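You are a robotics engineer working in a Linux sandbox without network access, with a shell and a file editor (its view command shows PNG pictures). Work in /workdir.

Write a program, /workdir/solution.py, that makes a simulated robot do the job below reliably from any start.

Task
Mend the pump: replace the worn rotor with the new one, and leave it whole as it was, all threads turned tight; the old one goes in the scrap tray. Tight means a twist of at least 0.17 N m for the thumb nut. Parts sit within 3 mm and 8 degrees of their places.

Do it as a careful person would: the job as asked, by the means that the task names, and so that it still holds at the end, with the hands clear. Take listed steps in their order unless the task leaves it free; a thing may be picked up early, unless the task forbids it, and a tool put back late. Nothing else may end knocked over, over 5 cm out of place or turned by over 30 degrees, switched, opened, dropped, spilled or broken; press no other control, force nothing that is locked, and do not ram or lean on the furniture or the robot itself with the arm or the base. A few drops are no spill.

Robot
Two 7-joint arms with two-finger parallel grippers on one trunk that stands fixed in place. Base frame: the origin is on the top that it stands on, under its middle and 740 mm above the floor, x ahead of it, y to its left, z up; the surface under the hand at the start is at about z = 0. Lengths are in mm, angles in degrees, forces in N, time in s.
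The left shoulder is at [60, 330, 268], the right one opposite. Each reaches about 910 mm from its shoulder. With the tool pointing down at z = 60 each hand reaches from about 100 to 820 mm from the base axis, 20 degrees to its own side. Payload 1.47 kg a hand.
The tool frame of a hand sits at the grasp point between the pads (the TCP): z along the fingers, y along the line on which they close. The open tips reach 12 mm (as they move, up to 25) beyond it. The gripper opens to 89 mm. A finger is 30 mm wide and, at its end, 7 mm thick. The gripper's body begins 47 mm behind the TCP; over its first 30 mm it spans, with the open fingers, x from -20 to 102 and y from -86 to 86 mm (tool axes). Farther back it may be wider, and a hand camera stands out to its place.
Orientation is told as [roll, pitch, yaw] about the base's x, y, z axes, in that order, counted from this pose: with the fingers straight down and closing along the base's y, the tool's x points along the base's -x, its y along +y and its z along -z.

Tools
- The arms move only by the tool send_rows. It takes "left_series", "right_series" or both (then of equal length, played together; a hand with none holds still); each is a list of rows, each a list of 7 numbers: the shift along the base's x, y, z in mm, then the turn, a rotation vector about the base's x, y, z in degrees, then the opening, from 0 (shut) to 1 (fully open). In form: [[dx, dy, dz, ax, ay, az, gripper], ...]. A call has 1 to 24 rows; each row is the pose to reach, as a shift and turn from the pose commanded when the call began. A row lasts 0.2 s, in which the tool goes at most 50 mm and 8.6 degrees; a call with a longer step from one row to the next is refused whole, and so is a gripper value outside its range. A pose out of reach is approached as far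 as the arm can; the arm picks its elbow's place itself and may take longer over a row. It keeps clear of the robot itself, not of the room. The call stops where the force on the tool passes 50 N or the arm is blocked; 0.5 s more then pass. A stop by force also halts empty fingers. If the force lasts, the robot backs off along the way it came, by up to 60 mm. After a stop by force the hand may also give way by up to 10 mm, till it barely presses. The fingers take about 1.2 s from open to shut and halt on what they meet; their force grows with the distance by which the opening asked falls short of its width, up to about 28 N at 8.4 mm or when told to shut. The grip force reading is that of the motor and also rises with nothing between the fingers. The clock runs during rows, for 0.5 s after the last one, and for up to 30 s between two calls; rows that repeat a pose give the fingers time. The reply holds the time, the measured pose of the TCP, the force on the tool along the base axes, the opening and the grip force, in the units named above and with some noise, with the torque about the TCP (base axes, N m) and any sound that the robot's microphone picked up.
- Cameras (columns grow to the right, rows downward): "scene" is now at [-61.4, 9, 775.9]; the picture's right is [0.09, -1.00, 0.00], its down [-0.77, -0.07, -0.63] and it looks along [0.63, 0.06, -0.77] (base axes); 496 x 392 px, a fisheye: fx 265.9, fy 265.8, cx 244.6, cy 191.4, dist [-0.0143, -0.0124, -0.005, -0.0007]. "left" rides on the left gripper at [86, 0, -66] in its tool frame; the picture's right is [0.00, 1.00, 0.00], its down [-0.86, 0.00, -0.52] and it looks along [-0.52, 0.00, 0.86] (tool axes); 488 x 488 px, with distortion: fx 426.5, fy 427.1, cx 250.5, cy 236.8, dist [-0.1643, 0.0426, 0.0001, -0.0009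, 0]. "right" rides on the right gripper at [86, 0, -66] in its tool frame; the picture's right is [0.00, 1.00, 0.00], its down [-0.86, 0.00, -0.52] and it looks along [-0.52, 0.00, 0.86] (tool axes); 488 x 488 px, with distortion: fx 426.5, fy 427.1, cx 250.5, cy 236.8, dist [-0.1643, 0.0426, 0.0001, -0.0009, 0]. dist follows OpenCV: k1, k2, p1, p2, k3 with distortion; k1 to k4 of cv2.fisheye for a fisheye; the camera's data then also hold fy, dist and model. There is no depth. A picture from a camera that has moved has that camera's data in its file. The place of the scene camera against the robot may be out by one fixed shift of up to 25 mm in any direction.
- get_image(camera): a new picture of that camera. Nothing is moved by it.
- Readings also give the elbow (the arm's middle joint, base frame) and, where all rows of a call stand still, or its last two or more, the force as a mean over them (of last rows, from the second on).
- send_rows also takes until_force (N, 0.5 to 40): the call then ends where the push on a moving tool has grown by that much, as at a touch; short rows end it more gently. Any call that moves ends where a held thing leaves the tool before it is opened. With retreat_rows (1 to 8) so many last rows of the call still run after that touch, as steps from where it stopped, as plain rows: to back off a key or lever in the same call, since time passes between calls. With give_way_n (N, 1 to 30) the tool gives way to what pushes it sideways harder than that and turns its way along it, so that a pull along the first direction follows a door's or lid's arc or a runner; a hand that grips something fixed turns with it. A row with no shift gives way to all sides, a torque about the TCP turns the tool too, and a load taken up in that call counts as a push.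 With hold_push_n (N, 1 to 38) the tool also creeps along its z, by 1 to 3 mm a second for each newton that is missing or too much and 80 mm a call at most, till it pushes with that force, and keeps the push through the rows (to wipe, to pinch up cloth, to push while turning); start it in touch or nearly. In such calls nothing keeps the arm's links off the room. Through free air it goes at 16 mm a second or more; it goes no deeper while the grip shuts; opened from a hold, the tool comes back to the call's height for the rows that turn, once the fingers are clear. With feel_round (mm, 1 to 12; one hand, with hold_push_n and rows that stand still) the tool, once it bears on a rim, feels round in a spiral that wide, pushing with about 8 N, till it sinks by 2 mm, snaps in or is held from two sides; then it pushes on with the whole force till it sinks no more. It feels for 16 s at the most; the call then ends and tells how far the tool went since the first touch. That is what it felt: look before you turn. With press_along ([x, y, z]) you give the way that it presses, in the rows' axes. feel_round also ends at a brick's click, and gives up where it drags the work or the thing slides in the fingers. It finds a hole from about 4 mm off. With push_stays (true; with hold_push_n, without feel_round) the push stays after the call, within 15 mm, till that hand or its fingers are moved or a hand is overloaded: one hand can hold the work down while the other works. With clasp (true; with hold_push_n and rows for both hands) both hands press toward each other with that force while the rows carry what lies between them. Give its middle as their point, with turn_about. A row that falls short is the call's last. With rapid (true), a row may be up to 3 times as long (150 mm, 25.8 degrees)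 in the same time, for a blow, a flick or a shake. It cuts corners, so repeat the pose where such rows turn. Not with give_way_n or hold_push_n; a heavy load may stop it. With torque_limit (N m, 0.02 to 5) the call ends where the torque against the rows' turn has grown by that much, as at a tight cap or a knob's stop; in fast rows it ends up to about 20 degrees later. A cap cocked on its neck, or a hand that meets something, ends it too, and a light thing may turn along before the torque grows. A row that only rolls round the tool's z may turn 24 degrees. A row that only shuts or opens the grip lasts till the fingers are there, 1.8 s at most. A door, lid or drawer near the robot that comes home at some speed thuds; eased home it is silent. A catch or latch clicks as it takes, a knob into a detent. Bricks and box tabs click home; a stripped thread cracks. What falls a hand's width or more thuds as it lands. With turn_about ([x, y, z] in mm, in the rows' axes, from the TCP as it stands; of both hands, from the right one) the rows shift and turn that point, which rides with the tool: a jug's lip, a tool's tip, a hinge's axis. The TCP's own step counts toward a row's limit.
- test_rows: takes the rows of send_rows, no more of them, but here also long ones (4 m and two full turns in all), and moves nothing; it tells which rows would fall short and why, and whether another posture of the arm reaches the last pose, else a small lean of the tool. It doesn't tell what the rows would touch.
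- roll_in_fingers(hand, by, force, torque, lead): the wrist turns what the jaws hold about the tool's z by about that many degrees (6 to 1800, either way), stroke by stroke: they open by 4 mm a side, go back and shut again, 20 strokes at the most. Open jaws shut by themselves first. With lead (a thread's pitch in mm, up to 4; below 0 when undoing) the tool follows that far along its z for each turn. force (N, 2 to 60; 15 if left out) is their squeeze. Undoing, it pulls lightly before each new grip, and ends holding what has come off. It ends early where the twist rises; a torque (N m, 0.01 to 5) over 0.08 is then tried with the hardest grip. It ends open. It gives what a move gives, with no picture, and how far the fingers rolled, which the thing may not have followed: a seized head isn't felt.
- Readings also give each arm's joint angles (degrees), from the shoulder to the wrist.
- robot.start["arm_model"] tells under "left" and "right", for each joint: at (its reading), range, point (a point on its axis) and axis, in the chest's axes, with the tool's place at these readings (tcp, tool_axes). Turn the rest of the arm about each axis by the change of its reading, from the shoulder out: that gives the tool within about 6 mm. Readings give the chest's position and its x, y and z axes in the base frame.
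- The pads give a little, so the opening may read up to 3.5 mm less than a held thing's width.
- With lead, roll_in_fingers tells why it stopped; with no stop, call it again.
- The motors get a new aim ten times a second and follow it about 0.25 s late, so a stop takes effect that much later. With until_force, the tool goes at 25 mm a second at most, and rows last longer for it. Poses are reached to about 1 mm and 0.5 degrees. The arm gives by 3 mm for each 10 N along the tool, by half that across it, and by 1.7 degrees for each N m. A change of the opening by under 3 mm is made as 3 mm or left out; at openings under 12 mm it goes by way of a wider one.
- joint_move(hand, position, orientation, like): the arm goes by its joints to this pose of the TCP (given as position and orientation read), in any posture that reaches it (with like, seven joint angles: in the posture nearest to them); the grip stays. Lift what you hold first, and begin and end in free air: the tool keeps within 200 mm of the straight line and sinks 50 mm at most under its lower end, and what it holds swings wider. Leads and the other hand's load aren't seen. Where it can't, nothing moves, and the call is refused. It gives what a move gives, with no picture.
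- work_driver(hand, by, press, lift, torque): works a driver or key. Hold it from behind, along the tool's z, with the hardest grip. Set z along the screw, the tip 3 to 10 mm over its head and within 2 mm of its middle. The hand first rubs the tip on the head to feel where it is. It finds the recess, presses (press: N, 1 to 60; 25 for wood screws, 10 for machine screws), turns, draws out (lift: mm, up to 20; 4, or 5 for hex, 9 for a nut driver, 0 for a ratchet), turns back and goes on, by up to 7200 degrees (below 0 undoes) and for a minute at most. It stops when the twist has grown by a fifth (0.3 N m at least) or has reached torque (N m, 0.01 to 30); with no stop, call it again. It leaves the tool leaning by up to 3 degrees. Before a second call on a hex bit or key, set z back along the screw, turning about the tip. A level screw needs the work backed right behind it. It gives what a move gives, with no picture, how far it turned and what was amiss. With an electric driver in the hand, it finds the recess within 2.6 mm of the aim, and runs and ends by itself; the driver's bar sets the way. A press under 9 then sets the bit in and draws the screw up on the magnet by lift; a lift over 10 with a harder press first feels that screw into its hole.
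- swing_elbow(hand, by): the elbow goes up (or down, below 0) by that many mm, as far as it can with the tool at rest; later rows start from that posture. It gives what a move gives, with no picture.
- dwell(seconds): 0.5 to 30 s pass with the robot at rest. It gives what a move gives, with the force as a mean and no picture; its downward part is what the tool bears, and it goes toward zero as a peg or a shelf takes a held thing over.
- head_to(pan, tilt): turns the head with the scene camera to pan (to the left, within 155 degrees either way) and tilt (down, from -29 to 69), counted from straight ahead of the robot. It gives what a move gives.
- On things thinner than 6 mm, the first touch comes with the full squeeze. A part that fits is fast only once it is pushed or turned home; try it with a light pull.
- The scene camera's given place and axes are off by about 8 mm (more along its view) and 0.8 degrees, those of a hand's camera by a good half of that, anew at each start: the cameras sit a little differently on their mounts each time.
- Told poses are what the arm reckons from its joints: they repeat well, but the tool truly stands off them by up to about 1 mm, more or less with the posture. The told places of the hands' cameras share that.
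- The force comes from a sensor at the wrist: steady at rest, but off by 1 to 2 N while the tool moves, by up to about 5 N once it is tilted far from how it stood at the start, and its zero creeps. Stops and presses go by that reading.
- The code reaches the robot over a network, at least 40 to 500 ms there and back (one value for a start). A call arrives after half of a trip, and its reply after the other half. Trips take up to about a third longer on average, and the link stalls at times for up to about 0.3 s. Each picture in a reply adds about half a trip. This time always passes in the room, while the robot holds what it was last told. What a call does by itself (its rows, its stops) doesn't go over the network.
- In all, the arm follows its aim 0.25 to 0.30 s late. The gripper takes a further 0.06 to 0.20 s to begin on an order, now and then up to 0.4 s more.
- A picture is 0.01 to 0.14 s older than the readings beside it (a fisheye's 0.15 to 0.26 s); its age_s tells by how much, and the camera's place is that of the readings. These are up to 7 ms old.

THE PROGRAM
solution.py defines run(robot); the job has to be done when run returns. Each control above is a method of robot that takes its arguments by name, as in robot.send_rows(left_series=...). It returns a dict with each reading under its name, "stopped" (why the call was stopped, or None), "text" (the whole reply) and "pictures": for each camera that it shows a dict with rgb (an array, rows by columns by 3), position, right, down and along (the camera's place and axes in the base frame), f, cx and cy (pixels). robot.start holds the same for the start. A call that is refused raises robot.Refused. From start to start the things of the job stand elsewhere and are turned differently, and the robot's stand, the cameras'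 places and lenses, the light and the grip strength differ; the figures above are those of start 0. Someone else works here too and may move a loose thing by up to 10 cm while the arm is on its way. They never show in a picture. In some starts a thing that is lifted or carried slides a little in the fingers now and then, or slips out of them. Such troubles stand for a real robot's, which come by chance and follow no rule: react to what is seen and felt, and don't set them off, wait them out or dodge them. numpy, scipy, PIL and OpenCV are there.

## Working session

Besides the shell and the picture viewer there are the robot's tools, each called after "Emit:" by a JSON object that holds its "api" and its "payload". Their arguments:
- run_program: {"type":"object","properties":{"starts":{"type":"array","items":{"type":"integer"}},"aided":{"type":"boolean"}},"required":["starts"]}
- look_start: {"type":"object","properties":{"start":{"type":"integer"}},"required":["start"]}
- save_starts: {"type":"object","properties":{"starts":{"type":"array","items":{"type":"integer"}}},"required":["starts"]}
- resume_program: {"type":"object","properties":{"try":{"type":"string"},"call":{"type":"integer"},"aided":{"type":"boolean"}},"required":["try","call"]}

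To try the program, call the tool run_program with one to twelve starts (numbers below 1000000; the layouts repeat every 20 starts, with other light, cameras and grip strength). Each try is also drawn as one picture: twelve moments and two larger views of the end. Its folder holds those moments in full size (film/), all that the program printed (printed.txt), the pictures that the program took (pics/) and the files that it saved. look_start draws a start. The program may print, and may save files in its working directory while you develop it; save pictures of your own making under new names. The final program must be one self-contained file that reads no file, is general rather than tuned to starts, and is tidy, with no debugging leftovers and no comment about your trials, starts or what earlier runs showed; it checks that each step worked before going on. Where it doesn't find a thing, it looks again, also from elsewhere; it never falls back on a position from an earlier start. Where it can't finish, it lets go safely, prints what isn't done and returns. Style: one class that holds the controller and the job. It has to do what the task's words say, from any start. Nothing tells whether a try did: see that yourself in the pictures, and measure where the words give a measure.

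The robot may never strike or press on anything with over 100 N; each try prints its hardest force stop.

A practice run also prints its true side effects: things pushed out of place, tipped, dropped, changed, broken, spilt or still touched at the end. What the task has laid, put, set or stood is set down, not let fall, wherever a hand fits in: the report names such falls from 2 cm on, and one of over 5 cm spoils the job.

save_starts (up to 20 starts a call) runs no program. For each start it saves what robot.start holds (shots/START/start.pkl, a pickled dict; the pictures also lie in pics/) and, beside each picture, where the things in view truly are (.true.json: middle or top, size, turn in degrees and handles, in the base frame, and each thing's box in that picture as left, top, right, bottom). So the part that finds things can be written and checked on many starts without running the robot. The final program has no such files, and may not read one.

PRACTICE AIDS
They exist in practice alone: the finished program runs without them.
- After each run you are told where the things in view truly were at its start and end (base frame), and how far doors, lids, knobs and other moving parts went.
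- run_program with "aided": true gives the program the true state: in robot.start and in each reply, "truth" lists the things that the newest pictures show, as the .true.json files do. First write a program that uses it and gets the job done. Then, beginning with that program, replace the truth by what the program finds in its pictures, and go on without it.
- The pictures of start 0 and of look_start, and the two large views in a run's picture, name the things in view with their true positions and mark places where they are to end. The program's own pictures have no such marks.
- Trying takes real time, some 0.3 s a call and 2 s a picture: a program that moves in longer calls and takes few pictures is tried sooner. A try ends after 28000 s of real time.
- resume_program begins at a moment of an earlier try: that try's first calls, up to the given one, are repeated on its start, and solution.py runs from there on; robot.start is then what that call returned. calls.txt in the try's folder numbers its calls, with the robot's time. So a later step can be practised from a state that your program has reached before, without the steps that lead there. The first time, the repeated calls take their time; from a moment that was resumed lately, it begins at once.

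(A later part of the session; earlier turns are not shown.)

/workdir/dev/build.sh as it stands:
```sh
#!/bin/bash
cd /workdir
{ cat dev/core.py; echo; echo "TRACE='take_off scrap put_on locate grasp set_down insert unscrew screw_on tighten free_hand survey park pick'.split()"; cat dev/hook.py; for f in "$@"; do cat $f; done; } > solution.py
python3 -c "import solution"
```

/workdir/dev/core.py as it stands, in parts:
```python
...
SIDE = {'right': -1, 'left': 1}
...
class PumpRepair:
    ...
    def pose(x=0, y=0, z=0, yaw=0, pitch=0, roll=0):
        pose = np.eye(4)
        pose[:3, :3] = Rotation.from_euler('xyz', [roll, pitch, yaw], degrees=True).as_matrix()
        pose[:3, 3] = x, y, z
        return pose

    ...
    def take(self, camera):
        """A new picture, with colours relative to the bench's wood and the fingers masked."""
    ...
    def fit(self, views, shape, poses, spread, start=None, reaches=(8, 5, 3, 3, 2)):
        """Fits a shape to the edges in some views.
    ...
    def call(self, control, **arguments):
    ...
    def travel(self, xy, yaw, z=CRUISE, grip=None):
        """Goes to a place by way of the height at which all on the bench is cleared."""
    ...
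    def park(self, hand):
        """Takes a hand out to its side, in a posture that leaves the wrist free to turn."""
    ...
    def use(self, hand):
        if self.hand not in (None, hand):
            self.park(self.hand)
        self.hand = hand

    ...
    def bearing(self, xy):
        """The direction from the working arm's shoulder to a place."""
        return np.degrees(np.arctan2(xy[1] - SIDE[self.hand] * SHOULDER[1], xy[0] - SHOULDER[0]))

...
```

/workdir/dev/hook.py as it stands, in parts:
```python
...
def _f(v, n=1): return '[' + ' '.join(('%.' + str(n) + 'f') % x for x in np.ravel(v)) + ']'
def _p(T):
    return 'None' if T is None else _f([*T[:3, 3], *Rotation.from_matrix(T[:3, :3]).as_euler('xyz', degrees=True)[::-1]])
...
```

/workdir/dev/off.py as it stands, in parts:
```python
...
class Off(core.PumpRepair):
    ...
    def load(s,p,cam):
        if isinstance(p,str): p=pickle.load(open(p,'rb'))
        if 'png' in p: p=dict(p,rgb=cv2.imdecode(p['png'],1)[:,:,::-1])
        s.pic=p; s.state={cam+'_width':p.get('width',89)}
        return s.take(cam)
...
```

View /workdir/dev/a.png

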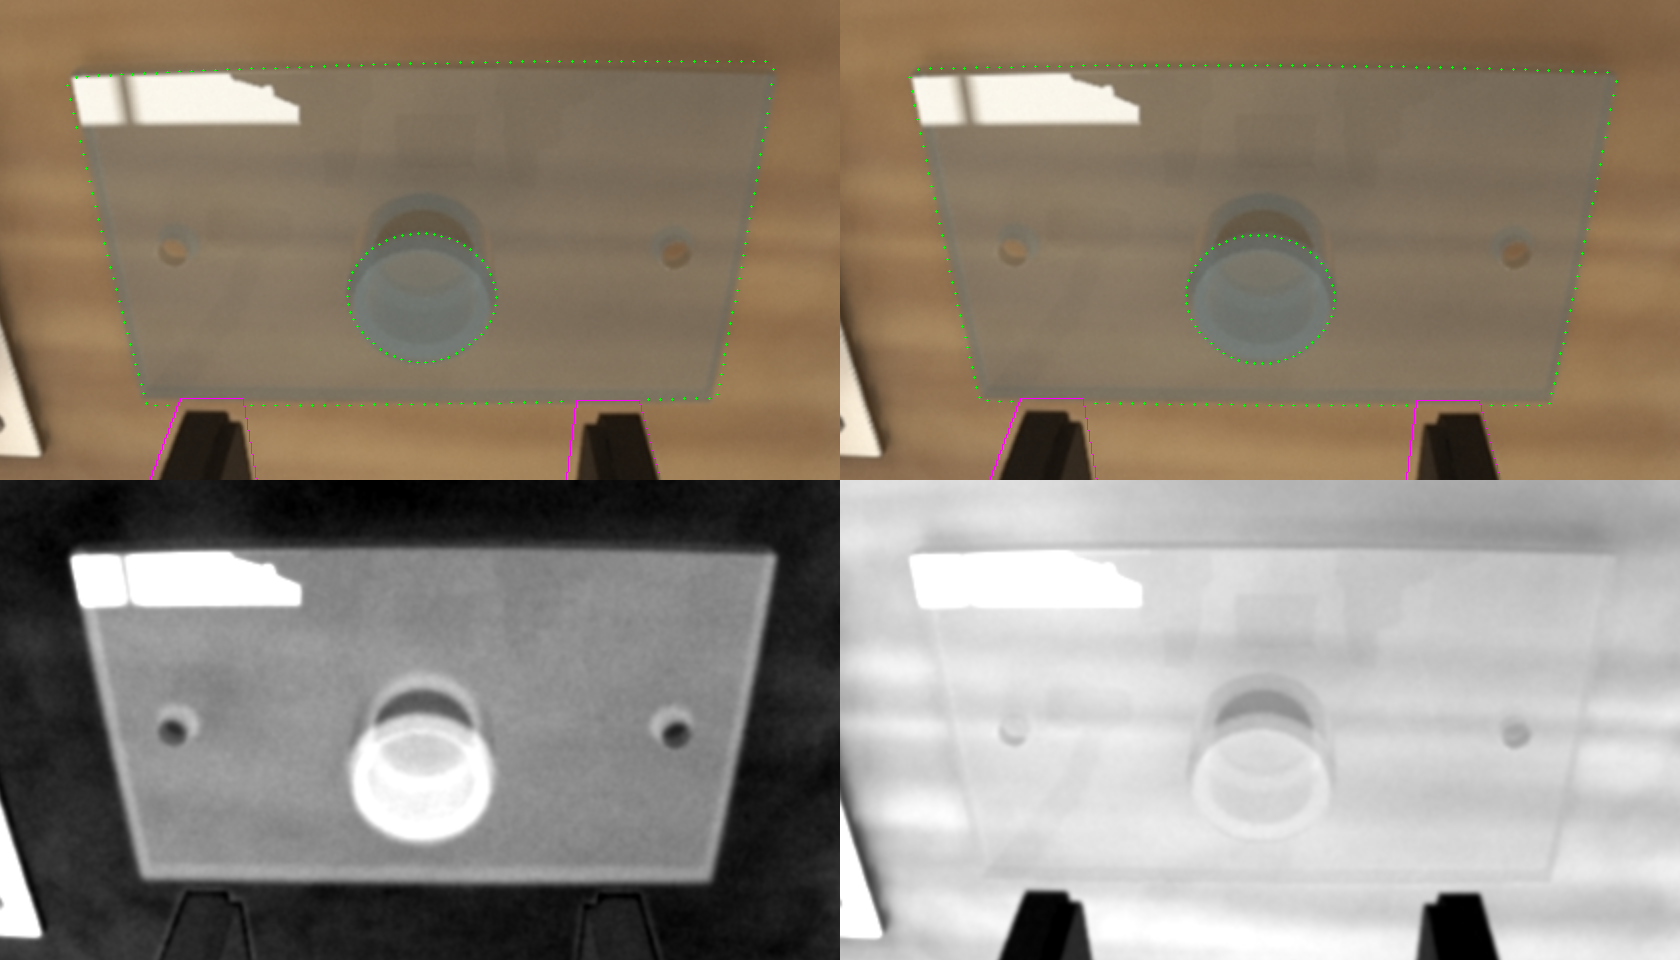

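```bash
cd /workdir/dev; cat > t4.py <<'E'
from off import *
from numpy.linalg import inv
import sys
for run in sys.argv[1:]:
    o=Off(); P=pickle.load(open(f'/workdir/runs/{run}/pics.pkl','rb'))
    for hand,idx in (('left',range(1,6)),('right',range(6,11))):
        views=[o.load(P[i],hand) for i in idx]
        last=P[11]; pump=last['pump'][hand]; M=None
        shape=o.shape('pump')
        def poses(v): return [inv(w['told']@o.pose(*v[:6]))@pump@o.pose(v[6],v[7],0,v[8]) for w in views]
        vals,q=o.fit(views,shape,poses,(8,8,8,1,1,1,10,10,3),None,(28,20,14,8,5,3,2,2))
        print(run,hand,'all',vals,(pump@o.pose(vals[6],vals[7]))[:2,3],'q %.2f'%q)
        for keep in (['plate'],['rim'],['right nut'],['left nut']):
            sh={k:(c if k in keep else (c[0],None,0,())) for k,c in shape.items()}
            def poses2(v): return [inv(w['told']@o.pose(*vals[:6]))@pump@o.pose(v[0],v[1],v[2],vals[8]) for w in views]
            v,q=o.fit(views,sh,poses2,(10,10,10),[vals[6],vals[7],0],(5,3,2,2))
            print('    ',keep,(pump@o.pose(*v))[:3,3],'q %.2f'%q)
E
python3 t4.py 008_start0 008_start11 008_start5; cd ..; for s in 0 11; do sed -n '/>> unscrew/,+26p' runs/008_start$s/log.txt | cut -c1-150 | head -56; done
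```

```text
  29   56.2 >> unscrew right nut
  30   63.5 send_rows r  p [309.9 -36.4 153.2] o [0.1 0.1 -79.5] F [0.0 0.2 0.0] M [-0.04 0.00 0.00] w 35.1 g 0.1 j [22 -12 27 141 7 49 -56] 
  31   67.1 send_rows r  p [309.7 -51.3 150.0] o [0.2 0.1 0.0] F [-0.3 0.3 0.0] M [-0.04 -0.04 0.00] w 35.1 g 0.0 j [32 -13 16 144 5 48 -136] 
  32   70.3 send_rows r  p [309.4 -51.0 149.7] o [0.0 -0.2 95.8] F [-0.6 0.4 0.2] M [-0.05 -0.09 0.00] w 35.1 g 0.1 j [-7 -20 54 143 21 51 116] 
  33   73.0 send_rows r {'until_force': 6} p [309.1 -51.1 107.4] o [0.0 -0.2 96.1] F [0.4 0.0 -0.4] M [0.01 0.06 0.00] w 35.1 g 0.1 j [-10 -13 59 146 
  34   77.0 send_rows r  p [311.0 -52.0 108.2] o [-0.1 -0.2 0.0] F [4.1 -1.7 -0.1] M [-0.02 -0.07 -0.02] w 25.0 g 27.9 j [23 -8 26 146 5 40 -136] 
  35   81.2 send_rows r  p [309.5 -51.2 108.0] o [0.1 -0.2 95.9] F [0.2 0.6 0.0] M [-0.09 0.02 0.01] w 35.5 g 0.0 j [-5 -11 53 146 14 41 122] 
  36   85.1 send_rows r  p [310.9 -52.0 108.6] o [-0.2 -0.2 0.3] F [6.0 -0.6 0.2] M [-0.06 -0.03 -0.01] w 24.6 g 27.4 j [25 -8 23 146 4 41 -135] 
  37   89.8 send_rows r  p [309.0 -50.6 108.5] o [0.1 0.0 95.9] F [-0.3 0.2 0.1] M [-0.04 -0.06 0.00] w 35.5 g 0.1 j [-1 -10 50 146 12 42 123] 
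  38   93.6 send_rows r  p [311.2 -51.9 109.4] o [0.1 -0.3 0.5] F [4.8 -1.4 -0.1] M [-0.15 -0.20 -0.02] w 24.6 g 28.3 j [27 -8 21 146 4 40 -135] 
  39   98.1 send_rows r  p [309.7 -51.4 109.1] o [0.0 -0.1 95.9] F [-0.2 0.5 0.0] M [-0.08 -0.03 0.00] w 35.5 g 0.1 j [5 -10 44 146 10 41 124] 
  40  102.1 send_rows r  p [311.1 -52.1 109.9] o [-0.1 -0.2 0.1] F [5.0 -2.1 0.0] M [-0.03 -0.20 -0.02] w 25.0 g 27.8 j [30 -8 18 146 3 41 -134] 
  41  106.3 send_rows r  p [309.1 -51.4 109.4] o [0.2 0.1 96.0] F [0.2 0.4 0.4] M [-0.06 0.02 0.01] w 35.5 g 0.0 j [8 -9 40 146 9 42 126] 
  42  110.4 send_rows r  p [310.9 -51.9 110.4] o [0.1 -0.3 0.0] F [5.3 -1.8 0.3] M [-0.11 -0.10 -0.01] w 25.0 g 27.7 j [33 -8 16 146 3 41 -134] 
  43  114.6 send_rows r  p [309.6 -51.8 111.1] o [-0.1 0.0 95.8] F [0.1 0.2 0.1] M [-0.04 0.00 0.00] w 35.9 g 0.0 j [10 -9 38 146 9 41 126] 
  44  118.6 send_rows r  p [310.4 -51.8 110.6] o [-0.2 -0.1 0.1] F [3.3 -2.3 -0.2] M [-0.14 -0.06 -0.02] w 25.0 g 27.5 j [34 -7 14 146 2 41 -134] 
  45  122.5 send_rows r  p [309.3 -51.5 111.0] o [0.0 -0.1 96.0] F [0.4 0.4 0.3] M [-0.06 0.05 0.00] w 35.9 g 0.1 j [12 -9 37 146 8 41 126] 
  46  126.5 send_rows r  p [310.8 -52.1 111.6] o [0.0 -0.3 0.2] F [3.4 -2.0 0.5] M [-0.12 0.01 -0.02] w 24.6 g 28.1 j [35 -8 14 146 2 41 -134] 
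  47  130.8 send_rows r  p [309.3 -51.8 111.2] o [-0.1 -0.1 96.0] F [-0.3 0.7 0.4] M [-0.10 -0.05 0.00] w 35.5 g 0.0 j [12 -9 36 146 8 41 126] 
  48  134.8 send_rows r  p [310.9 -51.9 112.2] o [0.1 -0.1 0.2] F [2.3 -2.2 0.6] M [-0.08 -0.04 -0.02] w 24.6 g 27.8 j [35 -8 13 146 2 41 -134] 
  49  138.6 send_rows r  p [308.7 -51.3 111.9] o [0.1 0.0 95.7] F [-0.4 0.3 0.2] M [-0.04 -0.08 0.00] w 35.5 g 0.0 j [13 -9 35 146 8 42 126] 
  50  142.7 send_rows r  p [310.8 -51.7 112.7] o [-0.1 -0.2 0.2] F [2.5 -2.3 0.1] M [-0.06 -0.12 0.00] w 25.0 g 28.2 j [36 -8 12 146 2 41 -134] 
  51  144.1 send_rows r {'until_force': 5} p [310.4 -51.4 115.5] o [-0.2 -0.1 0.2] F [2.9 -1.8 -1.4] M [-0.10 -0.12 0.00] w 25.0 g 27.9 j [36 -8 12 14
  52  146.1 send_rows r {'until_force': 15} p [309.5 -51.1 143.0] o [0.0 -0.1 0.2] F [0.3 0.3 0.0] M [-0.04 0.04 -0.01] w 25.0 g 28.5 j [36 -12 12 144
  52  146.1 >> set_down [190  42] 15.133250232795092
  53  147.2 send_rows r  p [309.2 -51.5 149.9] o [0.0 -0.1 0.2] F [0.0 0.1 0.0] M [-0.02 -0.01 0.00] w 25.0 g 27.9 j [36 -12 12 144 3 48 -135] 
  54  149.0 send_rows r  p [188.8 42.9 149.8] o [0.1 -0.1 15.1] F [0.0 0.2 -0.1] M [-0.03 -0.01 0.00] w 25.0 g 27.5 j [47 -9 24 140 5 48 -128] 
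  58  157.2 >> unscrew left nut
  59  158.4 send_rows r  p [189.5 41.9 149.8] o [0.2 -0.2 15.0] F [0.1 0.1 0.1] M [-0.02 0.00 0.00] w 44.9 g 0.1 j [46 -9 25 140 5 48 -128] 
  60  160.4 send_rows r  p [309.9 52.5 149.7] o [0.0 0.3 0.0] F [0.1 -0.1 0.3] M [0.02 0.00 -0.01] w 35.5 g 0.0 j [38 4 19 127 -1 50 -122] 
  61  163.7 send_rows r  p [309.0 52.7 150.1] o [-0.2 0.1 104.6] F [-0.2 -0.2 0.1] M [0.03 -0.03 0.00] w 35.5 g 0.1 j [43 3 14 127 -1 50 133] 
  62  166.3 send_rows r {'until_force': 6} p [308.9 52.6 107.6] o [-0.1 0.1 105.0] F [0.1 0.3 0.0] M [-0.05 0.01 0.00] w 35.5 g 0.1 j [43 8 14 130 -3 
  63  170.3 send_rows r  p [310.6 52.2 108.3] o [-0.3 -0.1 9.0] F [4.8 -0.6 0.2] M [-0.05 0.07 0.00] w 24.2 g 28.4 j [26 9 32 129 -7 44 -127] 
  64  174.8 send_rows r  p [309.2 52.3 107.6] o [0.1 0.1 104.6] F [0.3 0.1 0.0] M [-0.01 0.02 -0.01] w 35.1 g 0.0 j [45 8 12 129 -2 43 134] 
  65  178.9 send_rows r  p [310.7 52.2 108.8] o [-0.1 -0.2 8.9] F [3.7 -1.5 0.3] M [-0.03 -0.06 0.00] w 24.6 g 27.9 j [23 9 34 129 -8 44 -126] 
  66  182.7 send_rows r  p [309.4 52.7 108.6] o [-0.1 -0.3 104.8] F [-0.2 0.3 0.0] M [-0.04 -0.03 0.00] w 35.5 g 0.0 j [43 8 14 130 -2 43 134] 
  67  186.7 send_rows r  p [310.7 52.0 109.0] o [-0.2 -0.2 8.7] F [4.3 -0.8 0.4] M [-0.02 0.01 -0.03] w 25.0 g 27.8 j [26 9 31 129 -7 44 -127] 
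  68  191.1 send_rows r  p [309.1 52.3 109.3] o [0.0 -0.1 104.7] F [-0.3 -0.1 0.5] M [0.01 -0.05 -0.01] w 35.9 g 0.1 j [45 7 12 130 -2 43 134] 
  69  195.3 send_rows r  p [310.8 52.1 109.9] o [-0.1 -0.2 9.0] F [5.2 0.8 0.3] M [-0.06 0.00 -0.02] w 25.0 g 27.9 j [23 9 34 129 -7 44 -127] 
  70  199.6 send_rows r  p [309.3 52.3 109.7] o [-0.2 -0.2 104.8] F [-0.1 0.5 0.3] M [-0.09 -0.03 0.00] w 35.9 g 0.1 j [43 7 14 130 -3 43 134] 
  71  203.6 send_rows r  p [310.5 52.4 110.3] o [-0.2 -0.1 9.0] F [3.2 -1.1 0.5] M [-0.27 -0.01 -0.01] w 25.0 g 28.1 j [21 9 36 129 -8 44 -126] 
  72  207.4 send_rows r  p [308.7 52.5 110.3] o [0.0 -0.1 104.8] F [-0.3 0.1 0.1] M [-0.03 -0.06 -0.01] w 35.5 g 0.1 j [42 7 15 129 -3 44 134] 
  73  211.5 send_rows r  p [310.9 52.3 111.1] o [-0.2 -0.2 8.8] F [4.7 0.8 0.0] M [-0.08 -0.09 -0.03] w 24.2 g 27.8 j [20 9 37 129 -8 44 -126] 
  74  215.6 send_rows r  p [309.7 53.2 111.1] o [0.1 0.0 104.9] F [0.5 0.5 -0.1] M [-0.06 0.06 0.00] w 35.5 g 0.1 j [41 8 16 129 -3 44 134] 
  75  219.7 send_rows r  p [310.7 52.4 111.5] o [-0.2 -0.3 9.0] F [3.8 -0.2 0.1] M [-0.09 -0.06 -0.02] w 24.6 g 27.9 j [19 9 38 129 -8 44 -126] 
  76  223.5 send_rows r  p [309.0 52.4 111.6] o [-0.1 -0.2 104.7] F [-0.1 0.5 0.0] M [-0.07 -0.03 0.00] w 35.5 g 0.1 j [40 7 17 130 -3 44 134] 
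  77  227.3 send_rows r  p [310.6 52.4 112.3] o [-0.2 -0.2 9.0] F [2.5 -1.6 0.8] M [-0.13 -0.01 -0.02] w 25.0 g 28.1 j [19 9 38 129 -8 44 -126] 
  78  231.2 send_rows r  p [308.7 53.0 112.2] o [-0.1 -0.1 104.8] F [-0.1 0.3 -0.1] M [-0.06 -0.02 0.00] w 35.9 g 0.0 j [40 7 18 129 -3 44 134] 
  79  235.2 send_rows r  p [310.5 52.2 113.4] o [-0.1 -0.1 9.0] F [4.0 -0.1 0.0] M [-0.06 -0.12 0.00] w 25.0 g 28.1 j [19 9 39 129 -8 44 -126] 
  80  236.7 send_rows r {'until_force': 5} p [310.3 52.1 116.5] o [0.0 -0.2 9.4] F [2.9 0.1 -1.4] M [-0.07 -0.05 -0.01] w 25.0 g 28.0 j [18 8 39 129 -
  81  238.7 send_rows r {'until_force': 15} p [308.6 52.7 142.4] o [-0.1 0.0 9.1] F [0.0 0.4 0.1] M [-0.07 -0.01 0.00] w 25.0 g 27.9 j [18 5 40 127 -4
  81  238.7 >> set_down [190 -42] 38.89905725557449
  82  239.7 send_rows r  p [309.3 52.5 150.1] o [0.0 -0.1 9.0] F [0.1 0.2 0.5] M [-0.03 0.00 0.00] w 25.0 g 27.4 j [18 4 40 127 -4 50 -130] 
  83  241.6 send_rows r  p [189.4 -42.8 150.3] o [0.2 -0.3 39.0] F [-0.1 0.3 0.4] M [-0.05 -0.03 0.00] w 25.0 g 27.6 j [32 -29 33 154 20 53 -169] 
  29   57.7 >> unscrew right nut
  30   64.8 send_rows r  p [310.3 -37.6 152.9] o [0.0 0.0 -79.5] F [-0.2 0.1 0.6] M [-0.01 -0.02 -0.01] w 35.9 g 0.1 j [23 -11 26 141 7 49 -56] 
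  31   67.7 send_rows r  p [310.1 -53.7 150.1] o [0.1 0.0 0.0] F [-0.4 0.1 0.6] M [-0.02 -0.05 -0.01] w 35.9 g 0.0 j [32 -13 16 144 5 49 -136] 
  32   71.3 send_rows r  p [310.5 -52.5 149.9] o [0.0 -0.2 95.8] F [0.3 -0.2 0.4] M [0.03 0.04 0.00] w 35.9 g 0.1 j [-7 -20 53 143 21 51 116] 
  33   73.9 send_rows r {'until_force': 6} p [310.3 -52.8 107.6] o [0.0 -0.2 95.9] F [-0.2 -0.3 0.8] M [0.05 -0.02 -0.01] w 35.9 g 0.1 j [-10 -13 58 1
  34   77.9 send_rows r  p [309.1 -52.2 108.1] o [0.1 0.2 0.4] F [-2.4 2.3 1.7] M [-0.03 0.03 0.01] w 24.7 g 27.9 j [23 -8 25 146 5 41 -136] 
  35   81.5 send_rows r  p [310.2 -53.2 108.6] o [-0.1 0.0 95.8] F [-0.3 -0.2 0.2] M [0.03 -0.04 -0.01] w 35.6 g 0.1 j [-10 -13 58 146 17 42 119] 
  36   85.6 send_rows r  p [309.3 -52.2 108.8] o [0.2 0.2 0.2] F [-2.1 2.9 0.9] M [0.03 0.17 -0.03] w 24.4 g 27.9 j [24 -8 24 147 5 41 -136] 
  37   89.5 send_rows r  p [310.2 -53.3 108.3] o [0.1 -0.1 95.8] F [0.0 0.5 0.2] M [-0.06 0.00 -0.01] w 35.6 g 0.0 j [-9 -13 57 146 16 42 120] 
  38   93.2 send_rows r  p [309.2 -52.3 109.2] o [-0.1 0.2 0.2] F [-3.0 3.0 0.5] M [-0.12 -0.04 -0.02] w 24.4 g 28.1 j [24 -8 24 146 5 41 -136] 
  39   97.5 send_rows r  p [310.3 -53.0 108.9] o [0.0 0.0 95.6] F [-0.1 0.0 0.4] M [0.00 -0.01 -0.01] w 35.6 g 0.1 j [-4 -12 52 146 14 42 122] 
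  40  101.3 send_rows r  p [309.7 -52.3 109.7] o [0.0 0.2 0.3] F [-2.9 3.4 0.7] M [-0.06 0.00 -0.02] w 24.7 g 28.1 j [26 -8 22 146 5 41 -136] 
  41  105.3 send_rows r  p [311.0 -53.2 110.1] o [0.1 -0.1 95.7] F [0.8 0.4 0.4] M [-0.05 0.11 -0.01] w 35.6 g 0.0 j [-2 -11 50 146 13 42 122] 
  42  109.3 send_rows r  p [309.3 -52.3 110.5] o [0.2 0.1 0.3] F [-2.8 2.1 1.2] M [-0.04 0.01 -0.04] w 24.7 g 28.1 j [28 -8 21 146 4 41 -136] 
  43  113.1 send_rows r  p [310.4 -53.1 110.1] o [0.0 -0.1 95.7] F [0.0 0.2 0.2] M [-0.02 0.00 -0.02] w 35.9 g 0.0 j [-2 -11 50 146 13 42 122] 
  44  117.5 send_rows r  p [309.0 -52.3 110.7] o [0.3 0.2 0.3] F [-3.5 1.9 0.5] M [0.01 0.07 -0.04] w 24.7 g 27.5 j [28 -8 20 146 5 41 -136] 
  45  121.4 send_rows r  p [310.4 -53.1 110.9] o [-0.2 -0.1 96.0] F [-0.3 0.0 0.0] M [-0.01 -0.04 -0.02] w 35.9 g 0.1 j [-1 -11 50 146 13 42 122] 
  46  125.4 send_rows r  p [309.3 -52.1 111.4] o [0.1 0.1 0.2] F [-3.0 2.4 1.3] M [-0.01 0.01 -0.04] w 24.4 g 27.8 j [28 -8 20 146 4 41 -136] 
  47  129.7 send_rows r  p [310.9 -53.1 111.4] o [-0.1 -0.1 95.8] F [0.3 -0.1 0.5] M [0.01 0.04 -0.01] w 35.6 g 0.0 j [4 -10 44 146 11 42 124] 
  48  133.5 send_rows r  p [309.0 -52.2 112.0] o [-0.1 0.2 0.3] F [-2.6 2.7 0.6] M [0.01 -0.06 -0.03] w 23.9 g 27.6 j [31 -8 17 146 4 42 -135] 
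  49  137.1 send_rows r  p [310.5 -52.9 112.4] o [-0.1 -0.2 95.7] F [0.3 0.5 0.2] M [-0.07 0.03 -0.02] w 35.6 g 0.0 j [3 -11 45 146 12 42 123] 
  50  141.2 send_rows r  p [309.4 -52.6 112.5] o [0.2 -0.1 0.5] F [-2.2 2.5 -0.1] M [0.04 0.04 -0.01] w 24.7 g 28.2 j [31 -8 18 147 4 41 -135] 
  51  142.6 send_rows r {'until_force': 5} p [309.4 -52.7 115.7] o [0.1 -0.1 0.0] F [-2.4 0.7 -0.7] M [0.01 0.06 -0.02] w 24.7 g 28.2 j [30 -9 18 146 
  52  144.6 send_rows r {'until_force': 15} p [310.5 -53.1 142.4] o [0.1 -0.2 -0.1] F [0.4 0.4 -0.1] M [-0.06 0.05 -0.01] w 24.7 g 27.6 j [31 -12 17 1
  52  144.6 >> set_down [190  42] 14.923323883925804
  53  145.7 send_rows r  p [310.3 -53.2 150.0] o [0.1 -0.2 -0.1] F [0.0 0.3 0.2] M [-0.04 0.00 -0.02] w 24.7 g 28.1 j [31 -13 17 144 5 48 -136] 
  54  147.6 send_rows r  p [189.3 41.9 150.3] o [0.1 0.1 14.8] F [-0.1 0.0 0.1] M [0.00 0.01 -0.01] w 24.7 g 27.4 j [42 -10 29 140 6 49 -129] 
  58  155.8 >> unscrew left nut
  59  157.0 send_rows r  p [189.3 41.9 150.1] o [0.2 0.1 14.8] F [-0.2 0.3 0.3] M [-0.03 -0.03 -0.02] w 44.7 g 0.0 j [40 -10 30 140 7 49 -129] 
  60  159.2 send_rows r  p [311.0 50.6 149.9] o [-0.1 0.1 0.0] F [0.0 0.2 -0.1] M [-0.02 -0.01 -0.02] w 35.6 g 0.1 j [33 3 24 127 -2 50 -122] 
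  61  162.5 send_rows r  p [310.7 51.3 150.1] o [-0.1 -0.2 104.4] F [-0.2 0.1 0.2] M [-0.02 -0.03 -0.02] w 35.6 g 0.1 j [39 3 18 127 -1 50 133] 
  62  165.1 send_rows r {'until_force': 6} p [310.2 51.2 107.5] o [-0.1 -0.2 104.6] F [-0.2 0.7 0.5] M [-0.10 -0.02 -0.01] w 35.6 g 0.0 j [39 8 18 130
  63  169.1 send_rows r  p [309.3 51.8 108.0] o [0.1 0.1 8.9] F [-1.2 3.2 0.4] M [-0.04 -0.04 -0.03] w 23.9 g 27.9 j [17 10 41 130 -9 44 -126] 
  64  172.9 send_rows r  p [310.2 51.4 107.6] o [-0.1 0.0 104.7] F [0.1 0.2 0.5] M [-0.03 0.02 -0.01] w 35.1 g 0.0 j [40 8 17 130 -4 43 135] 
  65  176.7 send_rows r  p [309.3 51.8 108.2] o [-0.2 0.1 8.9] F [-1.9 2.9 0.5] M [-0.12 -0.05 -0.03] w 24.4 g 27.9 j [17 10 40 129 -9 44 -125] 
  66  180.3 send_rows r  p [309.9 51.3 109.0] o [-0.1 -0.2 104.7] F [-0.1 0.0 0.7] M [-0.01 -0.01 -0.01] w 35.6 g 0.1 j [39 7 18 130 -3 43 134] 
  67  184.5 send_rows r  p [309.5 51.7 109.4] o [-0.1 0.2 8.9] F [-2.0 2.2 0.9] M [0.03 0.03 0.00] w 24.7 g 27.7 j [17 10 40 129 -9 44 -126] 
  68  188.1 send_rows r  p [310.4 51.4 109.5] o [0.1 0.0 104.7] F [-0.4 0.3 -0.2] M [-0.05 -0.06 -0.01] w 35.9 g 0.2 j [39 8 18 129 -3 44 134] 
  69  192.1 send_rows r  p [309.1 51.6 109.3] o [0.2 0.0 9.2] F [-2.2 3.0 0.8] M [0.00 0.02 -0.03] w 24.7 g 28.0 j [17 9 40 130 -8 43 -126] 
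  70  195.9 send_rows r  p [310.9 50.9 109.4] o [-0.1 -0.1 104.7] F [0.1 0.4 0.3] M [-0.05 0.01 -0.01] w 35.9 g 0.0 j [39 7 18 130 -3 43 134] 
  71  199.8 send_rows r  p [309.0 51.7 110.1] o [0.0 0.2 9.1] F [-2.1 2.4 0.1] M [0.08 -0.03 -0.03] w 24.7 g 28.1 j [17 9 40 129 -8 44 -126] 
  72  203.6 send_rows r  p [310.3 51.6 110.2] o [-0.1 -0.2 104.5] F [-0.2 0.0 0.4] M [0.00 -0.03 -0.01] w 35.6 g 0.0 j [39 7 18 130 -3 43 134] 
  73  208.0 send_rows r  p [309.3 51.6 110.8] o [0.3 0.2 8.8] F [-2.4 2.1 0.8] M [0.03 -0.01 0.00] w 24.4 g 27.8 j [17 9 40 130 -8 44 -126] 
  74  211.8 send_rows r  p [310.6 51.2 110.7] o [-0.1 0.0 104.3] F [0.4 0.4 0.1] M [-0.05 0.06 -0.01] w 35.6 g 0.0 j [39 7 18 130 -3 44 135] 
  75  215.9 send_rows r  p [309.3 51.6 111.4] o [-0.1 0.2 8.8] F [-2.2 2.4 0.4] M [-0.02 0.07 -0.03] w 24.4 g 27.8 j [18 9 40 129 -8 44 -126] 
  76  219.7 send_rows r  p [310.9 50.7 111.4] o [-0.1 -0.2 104.7] F [-0.2 -0.1 0.0] M [0.02 -0.03 -0.01] w 35.6 g 0.1 j [39 7 18 130 -3 43 134] 
  77  223.7 send_rows r  p [309.2 51.6 111.8] o [0.1 0.2 8.8] F [-2.3 2.0 0.7] M [-0.06 0.02 -0.03] w 24.7 g 27.8 j [18 9 40 129 -8 44 -126] 
  78  227.5 send_rows r  p [310.0 51.0 112.2] o [-0.1 -0.1 104.3] F [-0.1 0.2 0.0] M [-0.02 -0.01 -0.03] w 35.9 g 0.1 j [39 7 18 130 -3 44 135] 
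  79  231.5 send_rows r  p [309.3 51.3 112.2] o [0.1 0.0 8.8] F [-2.1 0.4 0.2] M [0.01 0.09 -0.02] w 24.7 g 27.8 j [18 9 40 129 -8 44 -126] 
  80  232.9 send_rows r {'until_force': 5} p [309.9 51.5 115.6] o [0.2 0.1 8.9] F [-2.7 0.9 -0.7] M [0.02 0.03 -0.02] w 24.7 g 28.0 j [18 8 40 129 -7 
  81  234.9 send_rows r {'until_force': 15} p [310.4 51.2 142.6] o [0.1 0.0 8.7] F [0.1 0.2 0.3] M [-0.03 0.02 -0.02] w 24.7 g 27.6 j [17 5 40 128 -4 
  81  234.9 >> set_down [190 -42] 38.69712500425305
  82  235.9 send_rows r  p [310.6 50.9 150.3] o [0.2 -0.1 8.7] F [0.1 0.6 0.3] M [-0.08 0.00 -0.02] w 24.7 g 28.2 j [17 4 40 127 -3 50 -130] 
  83  237.8 send_rows r  p [189.9 -42.6 149.8] o [0.0 -0.2 38.7] F [-0.2 -0.3 0.3] M [0.04 -0.02 -0.01] w 24.7 g 27.6 j [34 -28 32 154 18 52 -168] Traceback (most recent call last):
  File "/workdir/dev/t4.py", line 8, in <module>
    last=P[11]; pump=last['pump'][hand]; M=None
         ~^^^^
IndexError: list index out of range
```

```bash
cd /workdir/dev; sed -i "s/last=P\[11\]; pump=last\['pump'\]\[hand\]; M=None/t=[x for x in P[1]['truth'] if x['name']=='pump cover'][0]; pump=o.pose(*t['centre'][:2])/" t4.py; python3 t4.py 008_start0 008_start11 008_start5
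```

```text
008_start0 left all [ 4.02  0.17  1.4  -0.38 -0.15 -0.44 -0.66 -0.03  0.08] [309.34  -0.03] q 0.85
     ['plate'] [309.41  -0.11   0.36] q 0.95
     ['rim'] [309.27   0.02   0.04] q 0.67
     ['right nut'] [309.4   -0.    -0.06] q 0.98
     ['left nut'] [309.4   -0.07   0.01] q 0.97
008_start0 right all [ 3.63  3.61  4.3   0.22 -0.11  0.16 -0.63  0.37  0.11] [309.37   0.37] q 0.89
     ['plate'] [309.31   0.26   0.31] q 0.91
     ['rim'] [309.37   0.43  -0.06] q 0.81
     ['right nut'] [309.42   0.36  -0.06] q 0.92
     ['left nut'] [309.38   0.32   0.06] q 0.96
008_start11 left all [-2.27  2.5  -2.89  0.29 -0.13 -0.38  0.9  -0.51  0.08] [310.9   -0.51] q 0.90
     ['plate'] [310.89  -0.66   0.22] q 0.97
     ['rim'] [310.85  -0.42   0.05] q 0.77
     ['right nut'] [310.95  -0.46  -0.05] q 0.99
     ['left nut'] [310.96  -0.54   0.02] q 0.97
008_start11 right all [-3.31 -2.02  5.08  0.17  0.31 -0.24  0.39 -0.75 -0.08] [310.39  -0.75] q 0.88
     ['plate'] [310.29  -0.97   0.75] q 0.94
     ['rim'] [310.35  -0.72  -0.06] q 0.76
     ['right nut'] [310.38  -0.72   0.07] q 0.97
     ['left nut'] [310.41  -0.71  -0.02] q 0.98
008_start5 left all [-3.05  0.39  0.59  0.04  0.37  0.54 -0.02 -0.36  0.12] [309.98 -50.36] q 0.92
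     ['plate'] [310.04 -50.38   0.08] q 0.97
     ['rim'] [309.92 -50.32   0.09] q 0.83
     ['right nut'] [309.95 -50.32   0.07] q 0.97
     ['left nut'] [310.08 -50.39  -0.09] q 0.97
008_start5 right all [ 4.28 -2.8   3.2  -0.13 -0.18 -0.07  0.29  0.06 -0.14] [310.29 -49.94] q 0.92
     ['plate'] [310.26 -50.11   0.5 ] q 0.97
     ['rim'] [310.23 -49.95   0.02] q 0.87
     ['right nut'] [310.3  -49.86   0.06] q 0.98
     ['left nut'] [310.33 -49.92  -0.01] q 0.92
```

```bash
cd /workdir/dev; cat > t5.py <<'E'
from off import *
from numpy.linalg import inv
from scipy.spatial.transform import Rotation as R
import sys
for run in sys.argv[1:]:
    o=Off(); P=pickle.load(open(f'/workdir/runs/{run}/pics.pkl','rb'))
    for i,p in enumerate(P):
        if p['cam']=='scene': continue
        v=o.load(p,p['cam']); T=inv(v['hand'])@v['told']
        print(run,i,p['cam'],np.round(p['tcp'],1),np.round(p['ori'],1),'rel',T[:3,3],R.from_matrix(T[:3,:3]).as_euler('xyz',degrees=True),'world diff',v['told'][:3,3]-v['hand'][:3,:3]@[-86,0,66]-v['hand'][:3,3], p.get('age_s'))
E
python3 t5.py 008_start0 008_start11
```

```text
008_start0 1 left [324.  -10.2 234.9] [0.  0.2 2.9] rel [-87.04   0.09  65.9 ] [148.86  -0.03  90.11] world diff [-1.04  0.04 -0.1 ] 0.042
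008_start0 2 left [306.8 -48.2 150. ] [ 0.2  0.2 -1.7] rel [-87.74  -0.67  65.5 ] [148.86  -0.05  90.09] world diff [-1.76 -0.61 -0.5 ] 0.015
008_start0 3 left [307.4  -3.5 160. ] [ 0.   0.2 91.4] rel [-86.93   1.02  65.5 ] [148.8    0.01  89.92] world diff [-1.   -0.96 -0.5 ] 0.045
008_start0 4 left [308.5  45.3 149.8] [   0.1    0.2 -173.8] rel [-85.47   0.62  65.5 ] [148.84   0.05  89.9 ] world diff [-0.45 -0.68 -0.5 ] 0.035
008_start0 5 left [309.3  -0.  160. ] [ -0.1   0.1 -97.7] rel [-85.67  -0.99  65.55] [148.98  -0.03  89.88] world diff [-1.02 -0.19 -0.45] 0.02
008_start0 6 right [324.8  -9.8 234.7] [ 0.2  0.2 -4.7] rel [-87.11   0.01  66.1 ] [148.86  -0.08  89.99] world diff [-1.1  0.1  0.1] 0.043
008_start0 7 right [305.1 -48.3 150.1] [ 0.1  0.1 -5.7] rel [-87.54   0.03  66.05] [148.78   0.07  89.98] world diff [-1.53  0.18  0.05] 0.04
008_start0 8 right [303.2  -2.2 160.2] [ -0.1  -0.2 -91.6] rel [-86.28  -1.03  66.2 ] [148.99   0.    90.12] world diff [-1.02  0.31  0.2 ] 0.022
008_start0 9 right [309.2  45.3 150.6] [   0.1   -0.2 -178.5] rel [-86.4    0.08  66.  ] [148.87   0.04  90.11] world diff [ 0.4  -0.07  0.  ] 0.025
008_start0 10 right [309.    0.3 160.5] [ 0.   0.2 98.1] rel [-87.27   0.17  65.7 ] [148.75  -0.09  89.75] world diff [ 0.02 -1.29 -0.3 ] 0.04
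008_start11 1 left [316.7  31.  235.4] [0.1 0.  5.5] rel [-85.54  -0.39  65.6 ] [148.89   0.02  89.98] world diff [ 0.49 -0.34 -0.4 ] 0.05
008_start11 2 left [308.5 -41.3 150.5] [ 0.1 -0.1 -1.2] rel [-85.7    0.12  65.35] [148.85   0.11  90.01] world diff [ 0.3   0.11 -0.65] 0.035
008_start11 3 left [308.4   2.  160.4] [-0.1  0.1 92. ] rel [-86.79  -0.69  65.55] [148.88   0.01  90.03] world diff [ 0.72 -0.76 -0.45] 0.056
008_start11 4 left [310.7  44.2 149.9] [   0.     0.  -173.6] rel [-87.26   0.73  65.7 ] [148.91  -0.04  89.87] world diff [ 1.34 -0.59 -0.3 ] 0.034
008_start11 5 left [310.3  -0.6 159.9] [  0.    0.1 -97.6] rel [-86.13   1.23  65.15] [148.8    0.05  89.91] world diff [ 1.24 -0.03 -0.85] 0.054
008_start11 6 right [314.9  30.1 235.1] [ 0.   0.1 -0.5] rel [-85.11  -0.44  65.75] [148.82  -0.02  89.96] world diff [ 0.88 -0.45 -0.25] 0.05
008_start11 7 right [308.9 -44.2 150.5] [-0.1  0.  -6.2] rel [-86.24  -0.73  65.6 ] [148.79   0.03  90.06] world diff [-0.32 -0.7  -0.4 ] 0.028
008_start11 8 right [307.   2. 160.] [ -0.1  -0.2 -91.9] rel [-85.94   0.53  66.3 ] [148.9    0.06  90.07] world diff [ 0.53 -0.08  0.3 ] 0.052
008_start11 9 right [310.5  44.7 150. ] [   0.2   -0.1 -178.7] rel [-86.8    0.4   66.25] [148.86  -0.02  90.08] world diff [ 0.81 -0.38  0.25] 0.049
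008_start11 10 right [310.3  -0.6 160.1] [-0.1 -0.1 97.8] rel [-87.14  -0.48  66.25] [148.85   0.03  90.13] world diff [ 0.63 -1.07  0.25] 0.033
```

```bash
cd /workdir/dev; cat > t6.py <<'E'
from off import *
from numpy.linalg import inv
from scipy.spatial.transform import Rotation as R
import sys
NOM=np.eye(4); NOM[:3,:3]=R.from_euler('xyz',[148.86,0,90],degrees=True).as_matrix(); NOM[:3,3]=-86,0,66
for run in sys.argv[1:]:
    o=Off(); P=pickle.load(open(f'/workdir/runs/{run}/pics.pkl','rb'))
    for hand,idx in (('left',range(1,6)),('right',range(6,11))):
        views=[o.load(P[i],hand) for i in idx]
        t=[x for x in P[1]['truth'] if x['name']=='pump cover'][0]; pump=o.pose(*t['centre'][:2])
        shape=o.shape('pump')
        for mode in ('told','hand'):
            base=[w['told'] if mode=='told' else w['hand']@NOM for w in views]
            def poses(v): return [inv(b@o.pose(*v[:6]))@pump@o.pose(v[6],v[7],0,v[8]) for b in base]
            vals,q=o.fit(views,shape,poses,(8,8,8,1,1,1,10,10,3),None,(28,20,14,8,5,3,2,2))
            print(run,hand,mode,vals,'q %.2f'%q)
            res=[]
            for w,b in zip(views,base):
                v,q=o.fit([w],shape,lambda v:[inv(b@o.pose(*vals[:6]))@pump@o.pose(*v)],(10,10,10,3),[vals[6],vals[7],0,vals[8]],(5,3,2,2))
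                res.append(v-[vals[6],vals[7],0,vals[8]])
            print('      ',*res)
E
python3 t6.py 008_start0 008_start11 008_start5
```

```text
008_start0 left told [ 4.02  0.17  1.4  -0.38 -0.15 -0.44 -0.66 -0.03  0.08] q 0.85
       [-0.06  0.    0.3   0.03] [ 0.29 -0.07 -0.36 -0.01] [-0.06  0.04 -0.02 -0.04] [-0.02  0.04 -0.15  0.01] [-0.01  0.02  0.03 -0.  ]
008_start0 left hand [ 3.08 -1.1   1.64 -0.45  0.16 -0.66  0.34  0.27  0.27] q 0.79
       [-0.03 -0.21 -0.45 -0.1 ] [ 0.83  0.02 -0.72 -0.1 ] [-0.16 -0.    0.17  0.03] [ 0.    0.26 -0.28  0.01] [0.18 0.21 0.48 0.07]
008_start0 right told [ 3.63  3.61  4.3   0.22 -0.11  0.16 -0.63  0.37  0.11] q 0.89
       [ 0.01 -0.03  0.19 -0.08] [-0.06 -0.2   0.29  0.  ] [ 0.09  0.17  0.13 -0.06] [0.28 0.01 0.18 0.16] [-0.26 -0.29  0.52 -0.07]
008_start0 right hand [ 2.66  2.58  3.72  0.29  0.15  0.02 -0.11  0.41  0.11] q 0.79
       [-0.03 -0.23  0.14 -0.01] [-0.01 -0.1   0.1   0.04] [ 0.2   0.43  0.49 -0.09] [ 0.12  0.45  0.57 -0.12] [-0.56 -0.12  0.82  0.26]
008_start11 left told [-2.27  2.5  -2.89  0.29 -0.13 -0.38  0.9  -0.51  0.08] q 0.90
       [-0.02  0.02  0.09  0.01] [-0.01 -0.13 -0.01  0.01] [-0.04 -0.    0.13 -0.07] [-0.1  -0.02 -0.1  -0.05] [ 0.03  0.   -0.08  0.01]
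008_start11 left hand [-1.91  1.83 -2.66  0.21 -0.19 -0.39  0.14 -0.09  0.17] q 0.89
       [ 0.01  0.05 -0.04  0.01] [ 0.01 -0.19  0.1  -0.05] [-0.17 -0.07  0.11 -0.15] [0.1  0.04 0.01 0.15] [0.08 0.09 0.08 0.06]
008_start11 right told [-3.31 -2.02  5.08  0.17  0.31 -0.24  0.39 -0.75 -0.08] q 0.88
       [ 0.03 -0.01 -0.09 -0.  ] [-0.02 -0.05  0.11  0.02] [-0.04  0.06  0.04  0.  ] [ 0.1  -0.    0.02  0.04] [-0.1   0.09 -0.12 -0.07]
008_start11 right hand [-4.62 -2.81  5.01 -0.35  0.73 -0.43 -0.07 -0.19  0.53] q 0.82
       [-0.03  0.   -0.23  0.08] [-0.03  0.07  0.1   0.01] [-0.09 -0.04  0.07 -0.04] [ 0.37  0.02 -0.43 -0.02] [-0.01  0.23 -0.27 -0.13]
008_start5 left told [-3.05  0.39  0.59  0.04  0.37  0.54 -0.02 -0.36  0.12] q 0.92
       [-0.08 -0.05  0.13  0.  ] [ 0.1   0.05 -0.13  0.01] [-0.14 -0.12  0.21 -0.04] [ 0.01  0.14 -0.21 -0.1 ] [-0.03  0.    0.07 -0.04]
008_start5 left hand [-3.37 -0.04  0.73 -0.17  0.51  0.56 -0.5  -0.49  0.38] q 0.88
       [ 0.03 -0.04 -0.02 -0.03] [-0.07 -0.3   0.45 -0.02] [-0.13  0.15 -0.14 -0.03] [ 0.04 -0.03  0.05 -0.02] [0.   0.13 0.04 0.05]
008_start5 right told [ 4.28 -2.8   3.2  -0.13 -0.18 -0.07  0.29  0.06 -0.14] q 0.92
       [-0.07  0.01  0.28  0.04] [ 0.03 -0.04  0.05  0.02] [-0.17 -0.02 -0.1   0.05] [ 0.1  -0.02 -0.02 -0.01] [-0.13 -0.01  0.06 -0.09]
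008_start5 right hand [ 3.41 -3.5   2.9  -0.28  0.12 -0.24 -0.09  0.07  0.08] q 0.88
       [-0.01 -0.07 -0.55  0.09] [ 0.29  0.05 -0.31  0.  ] [-0.03 -0.02  0.13 -0.07] [-0.05 -0.01 -0.47  0.07] [-0.03 -0.01  0.18 -0.07]
```

```bash
cd /workdir/dev; cat > x1.py <<'E'

class X(Dev):
    def run(s):
        for hand in SIDE: s.park(hand)
        s.use('right')
        out=[]
        for xy,sw,z in (((310,-45),55,150),((310,0),145,160),((310,45),235,150),((310,0),315,160),((310,0),235,160),((310,0),145,160),((310,0),55,160),((200,-250),55,160),((450,-250),55,160)):
            xy=np.array(xy,float)
            s.travel(xy, s.bearing(xy)-sw, z, 0.5)
            for k in range(3):
                v=s.take('right'); T=inv(v['hand'])@v['told']
                print(k,_f(s.aim['right']),_p(v['hand']),'cam',_f(v['told'][:3,3],2),'rel',_f(T[:3,3],2),'wd',_f(v['told'][:3,3]-v['hand'][:3,:3]@[-86,0,66]-v['hand'][:3,3],2))
                if k<2: s.call('dwell',seconds=0.5+k)
        _pickle.dump(s.pics, open('pics.pkl', 'wb'))
def run(robot): X(robot).run()
E
cd ..; dev/build.sh dev/x1.py
```

```text
(no output)
```

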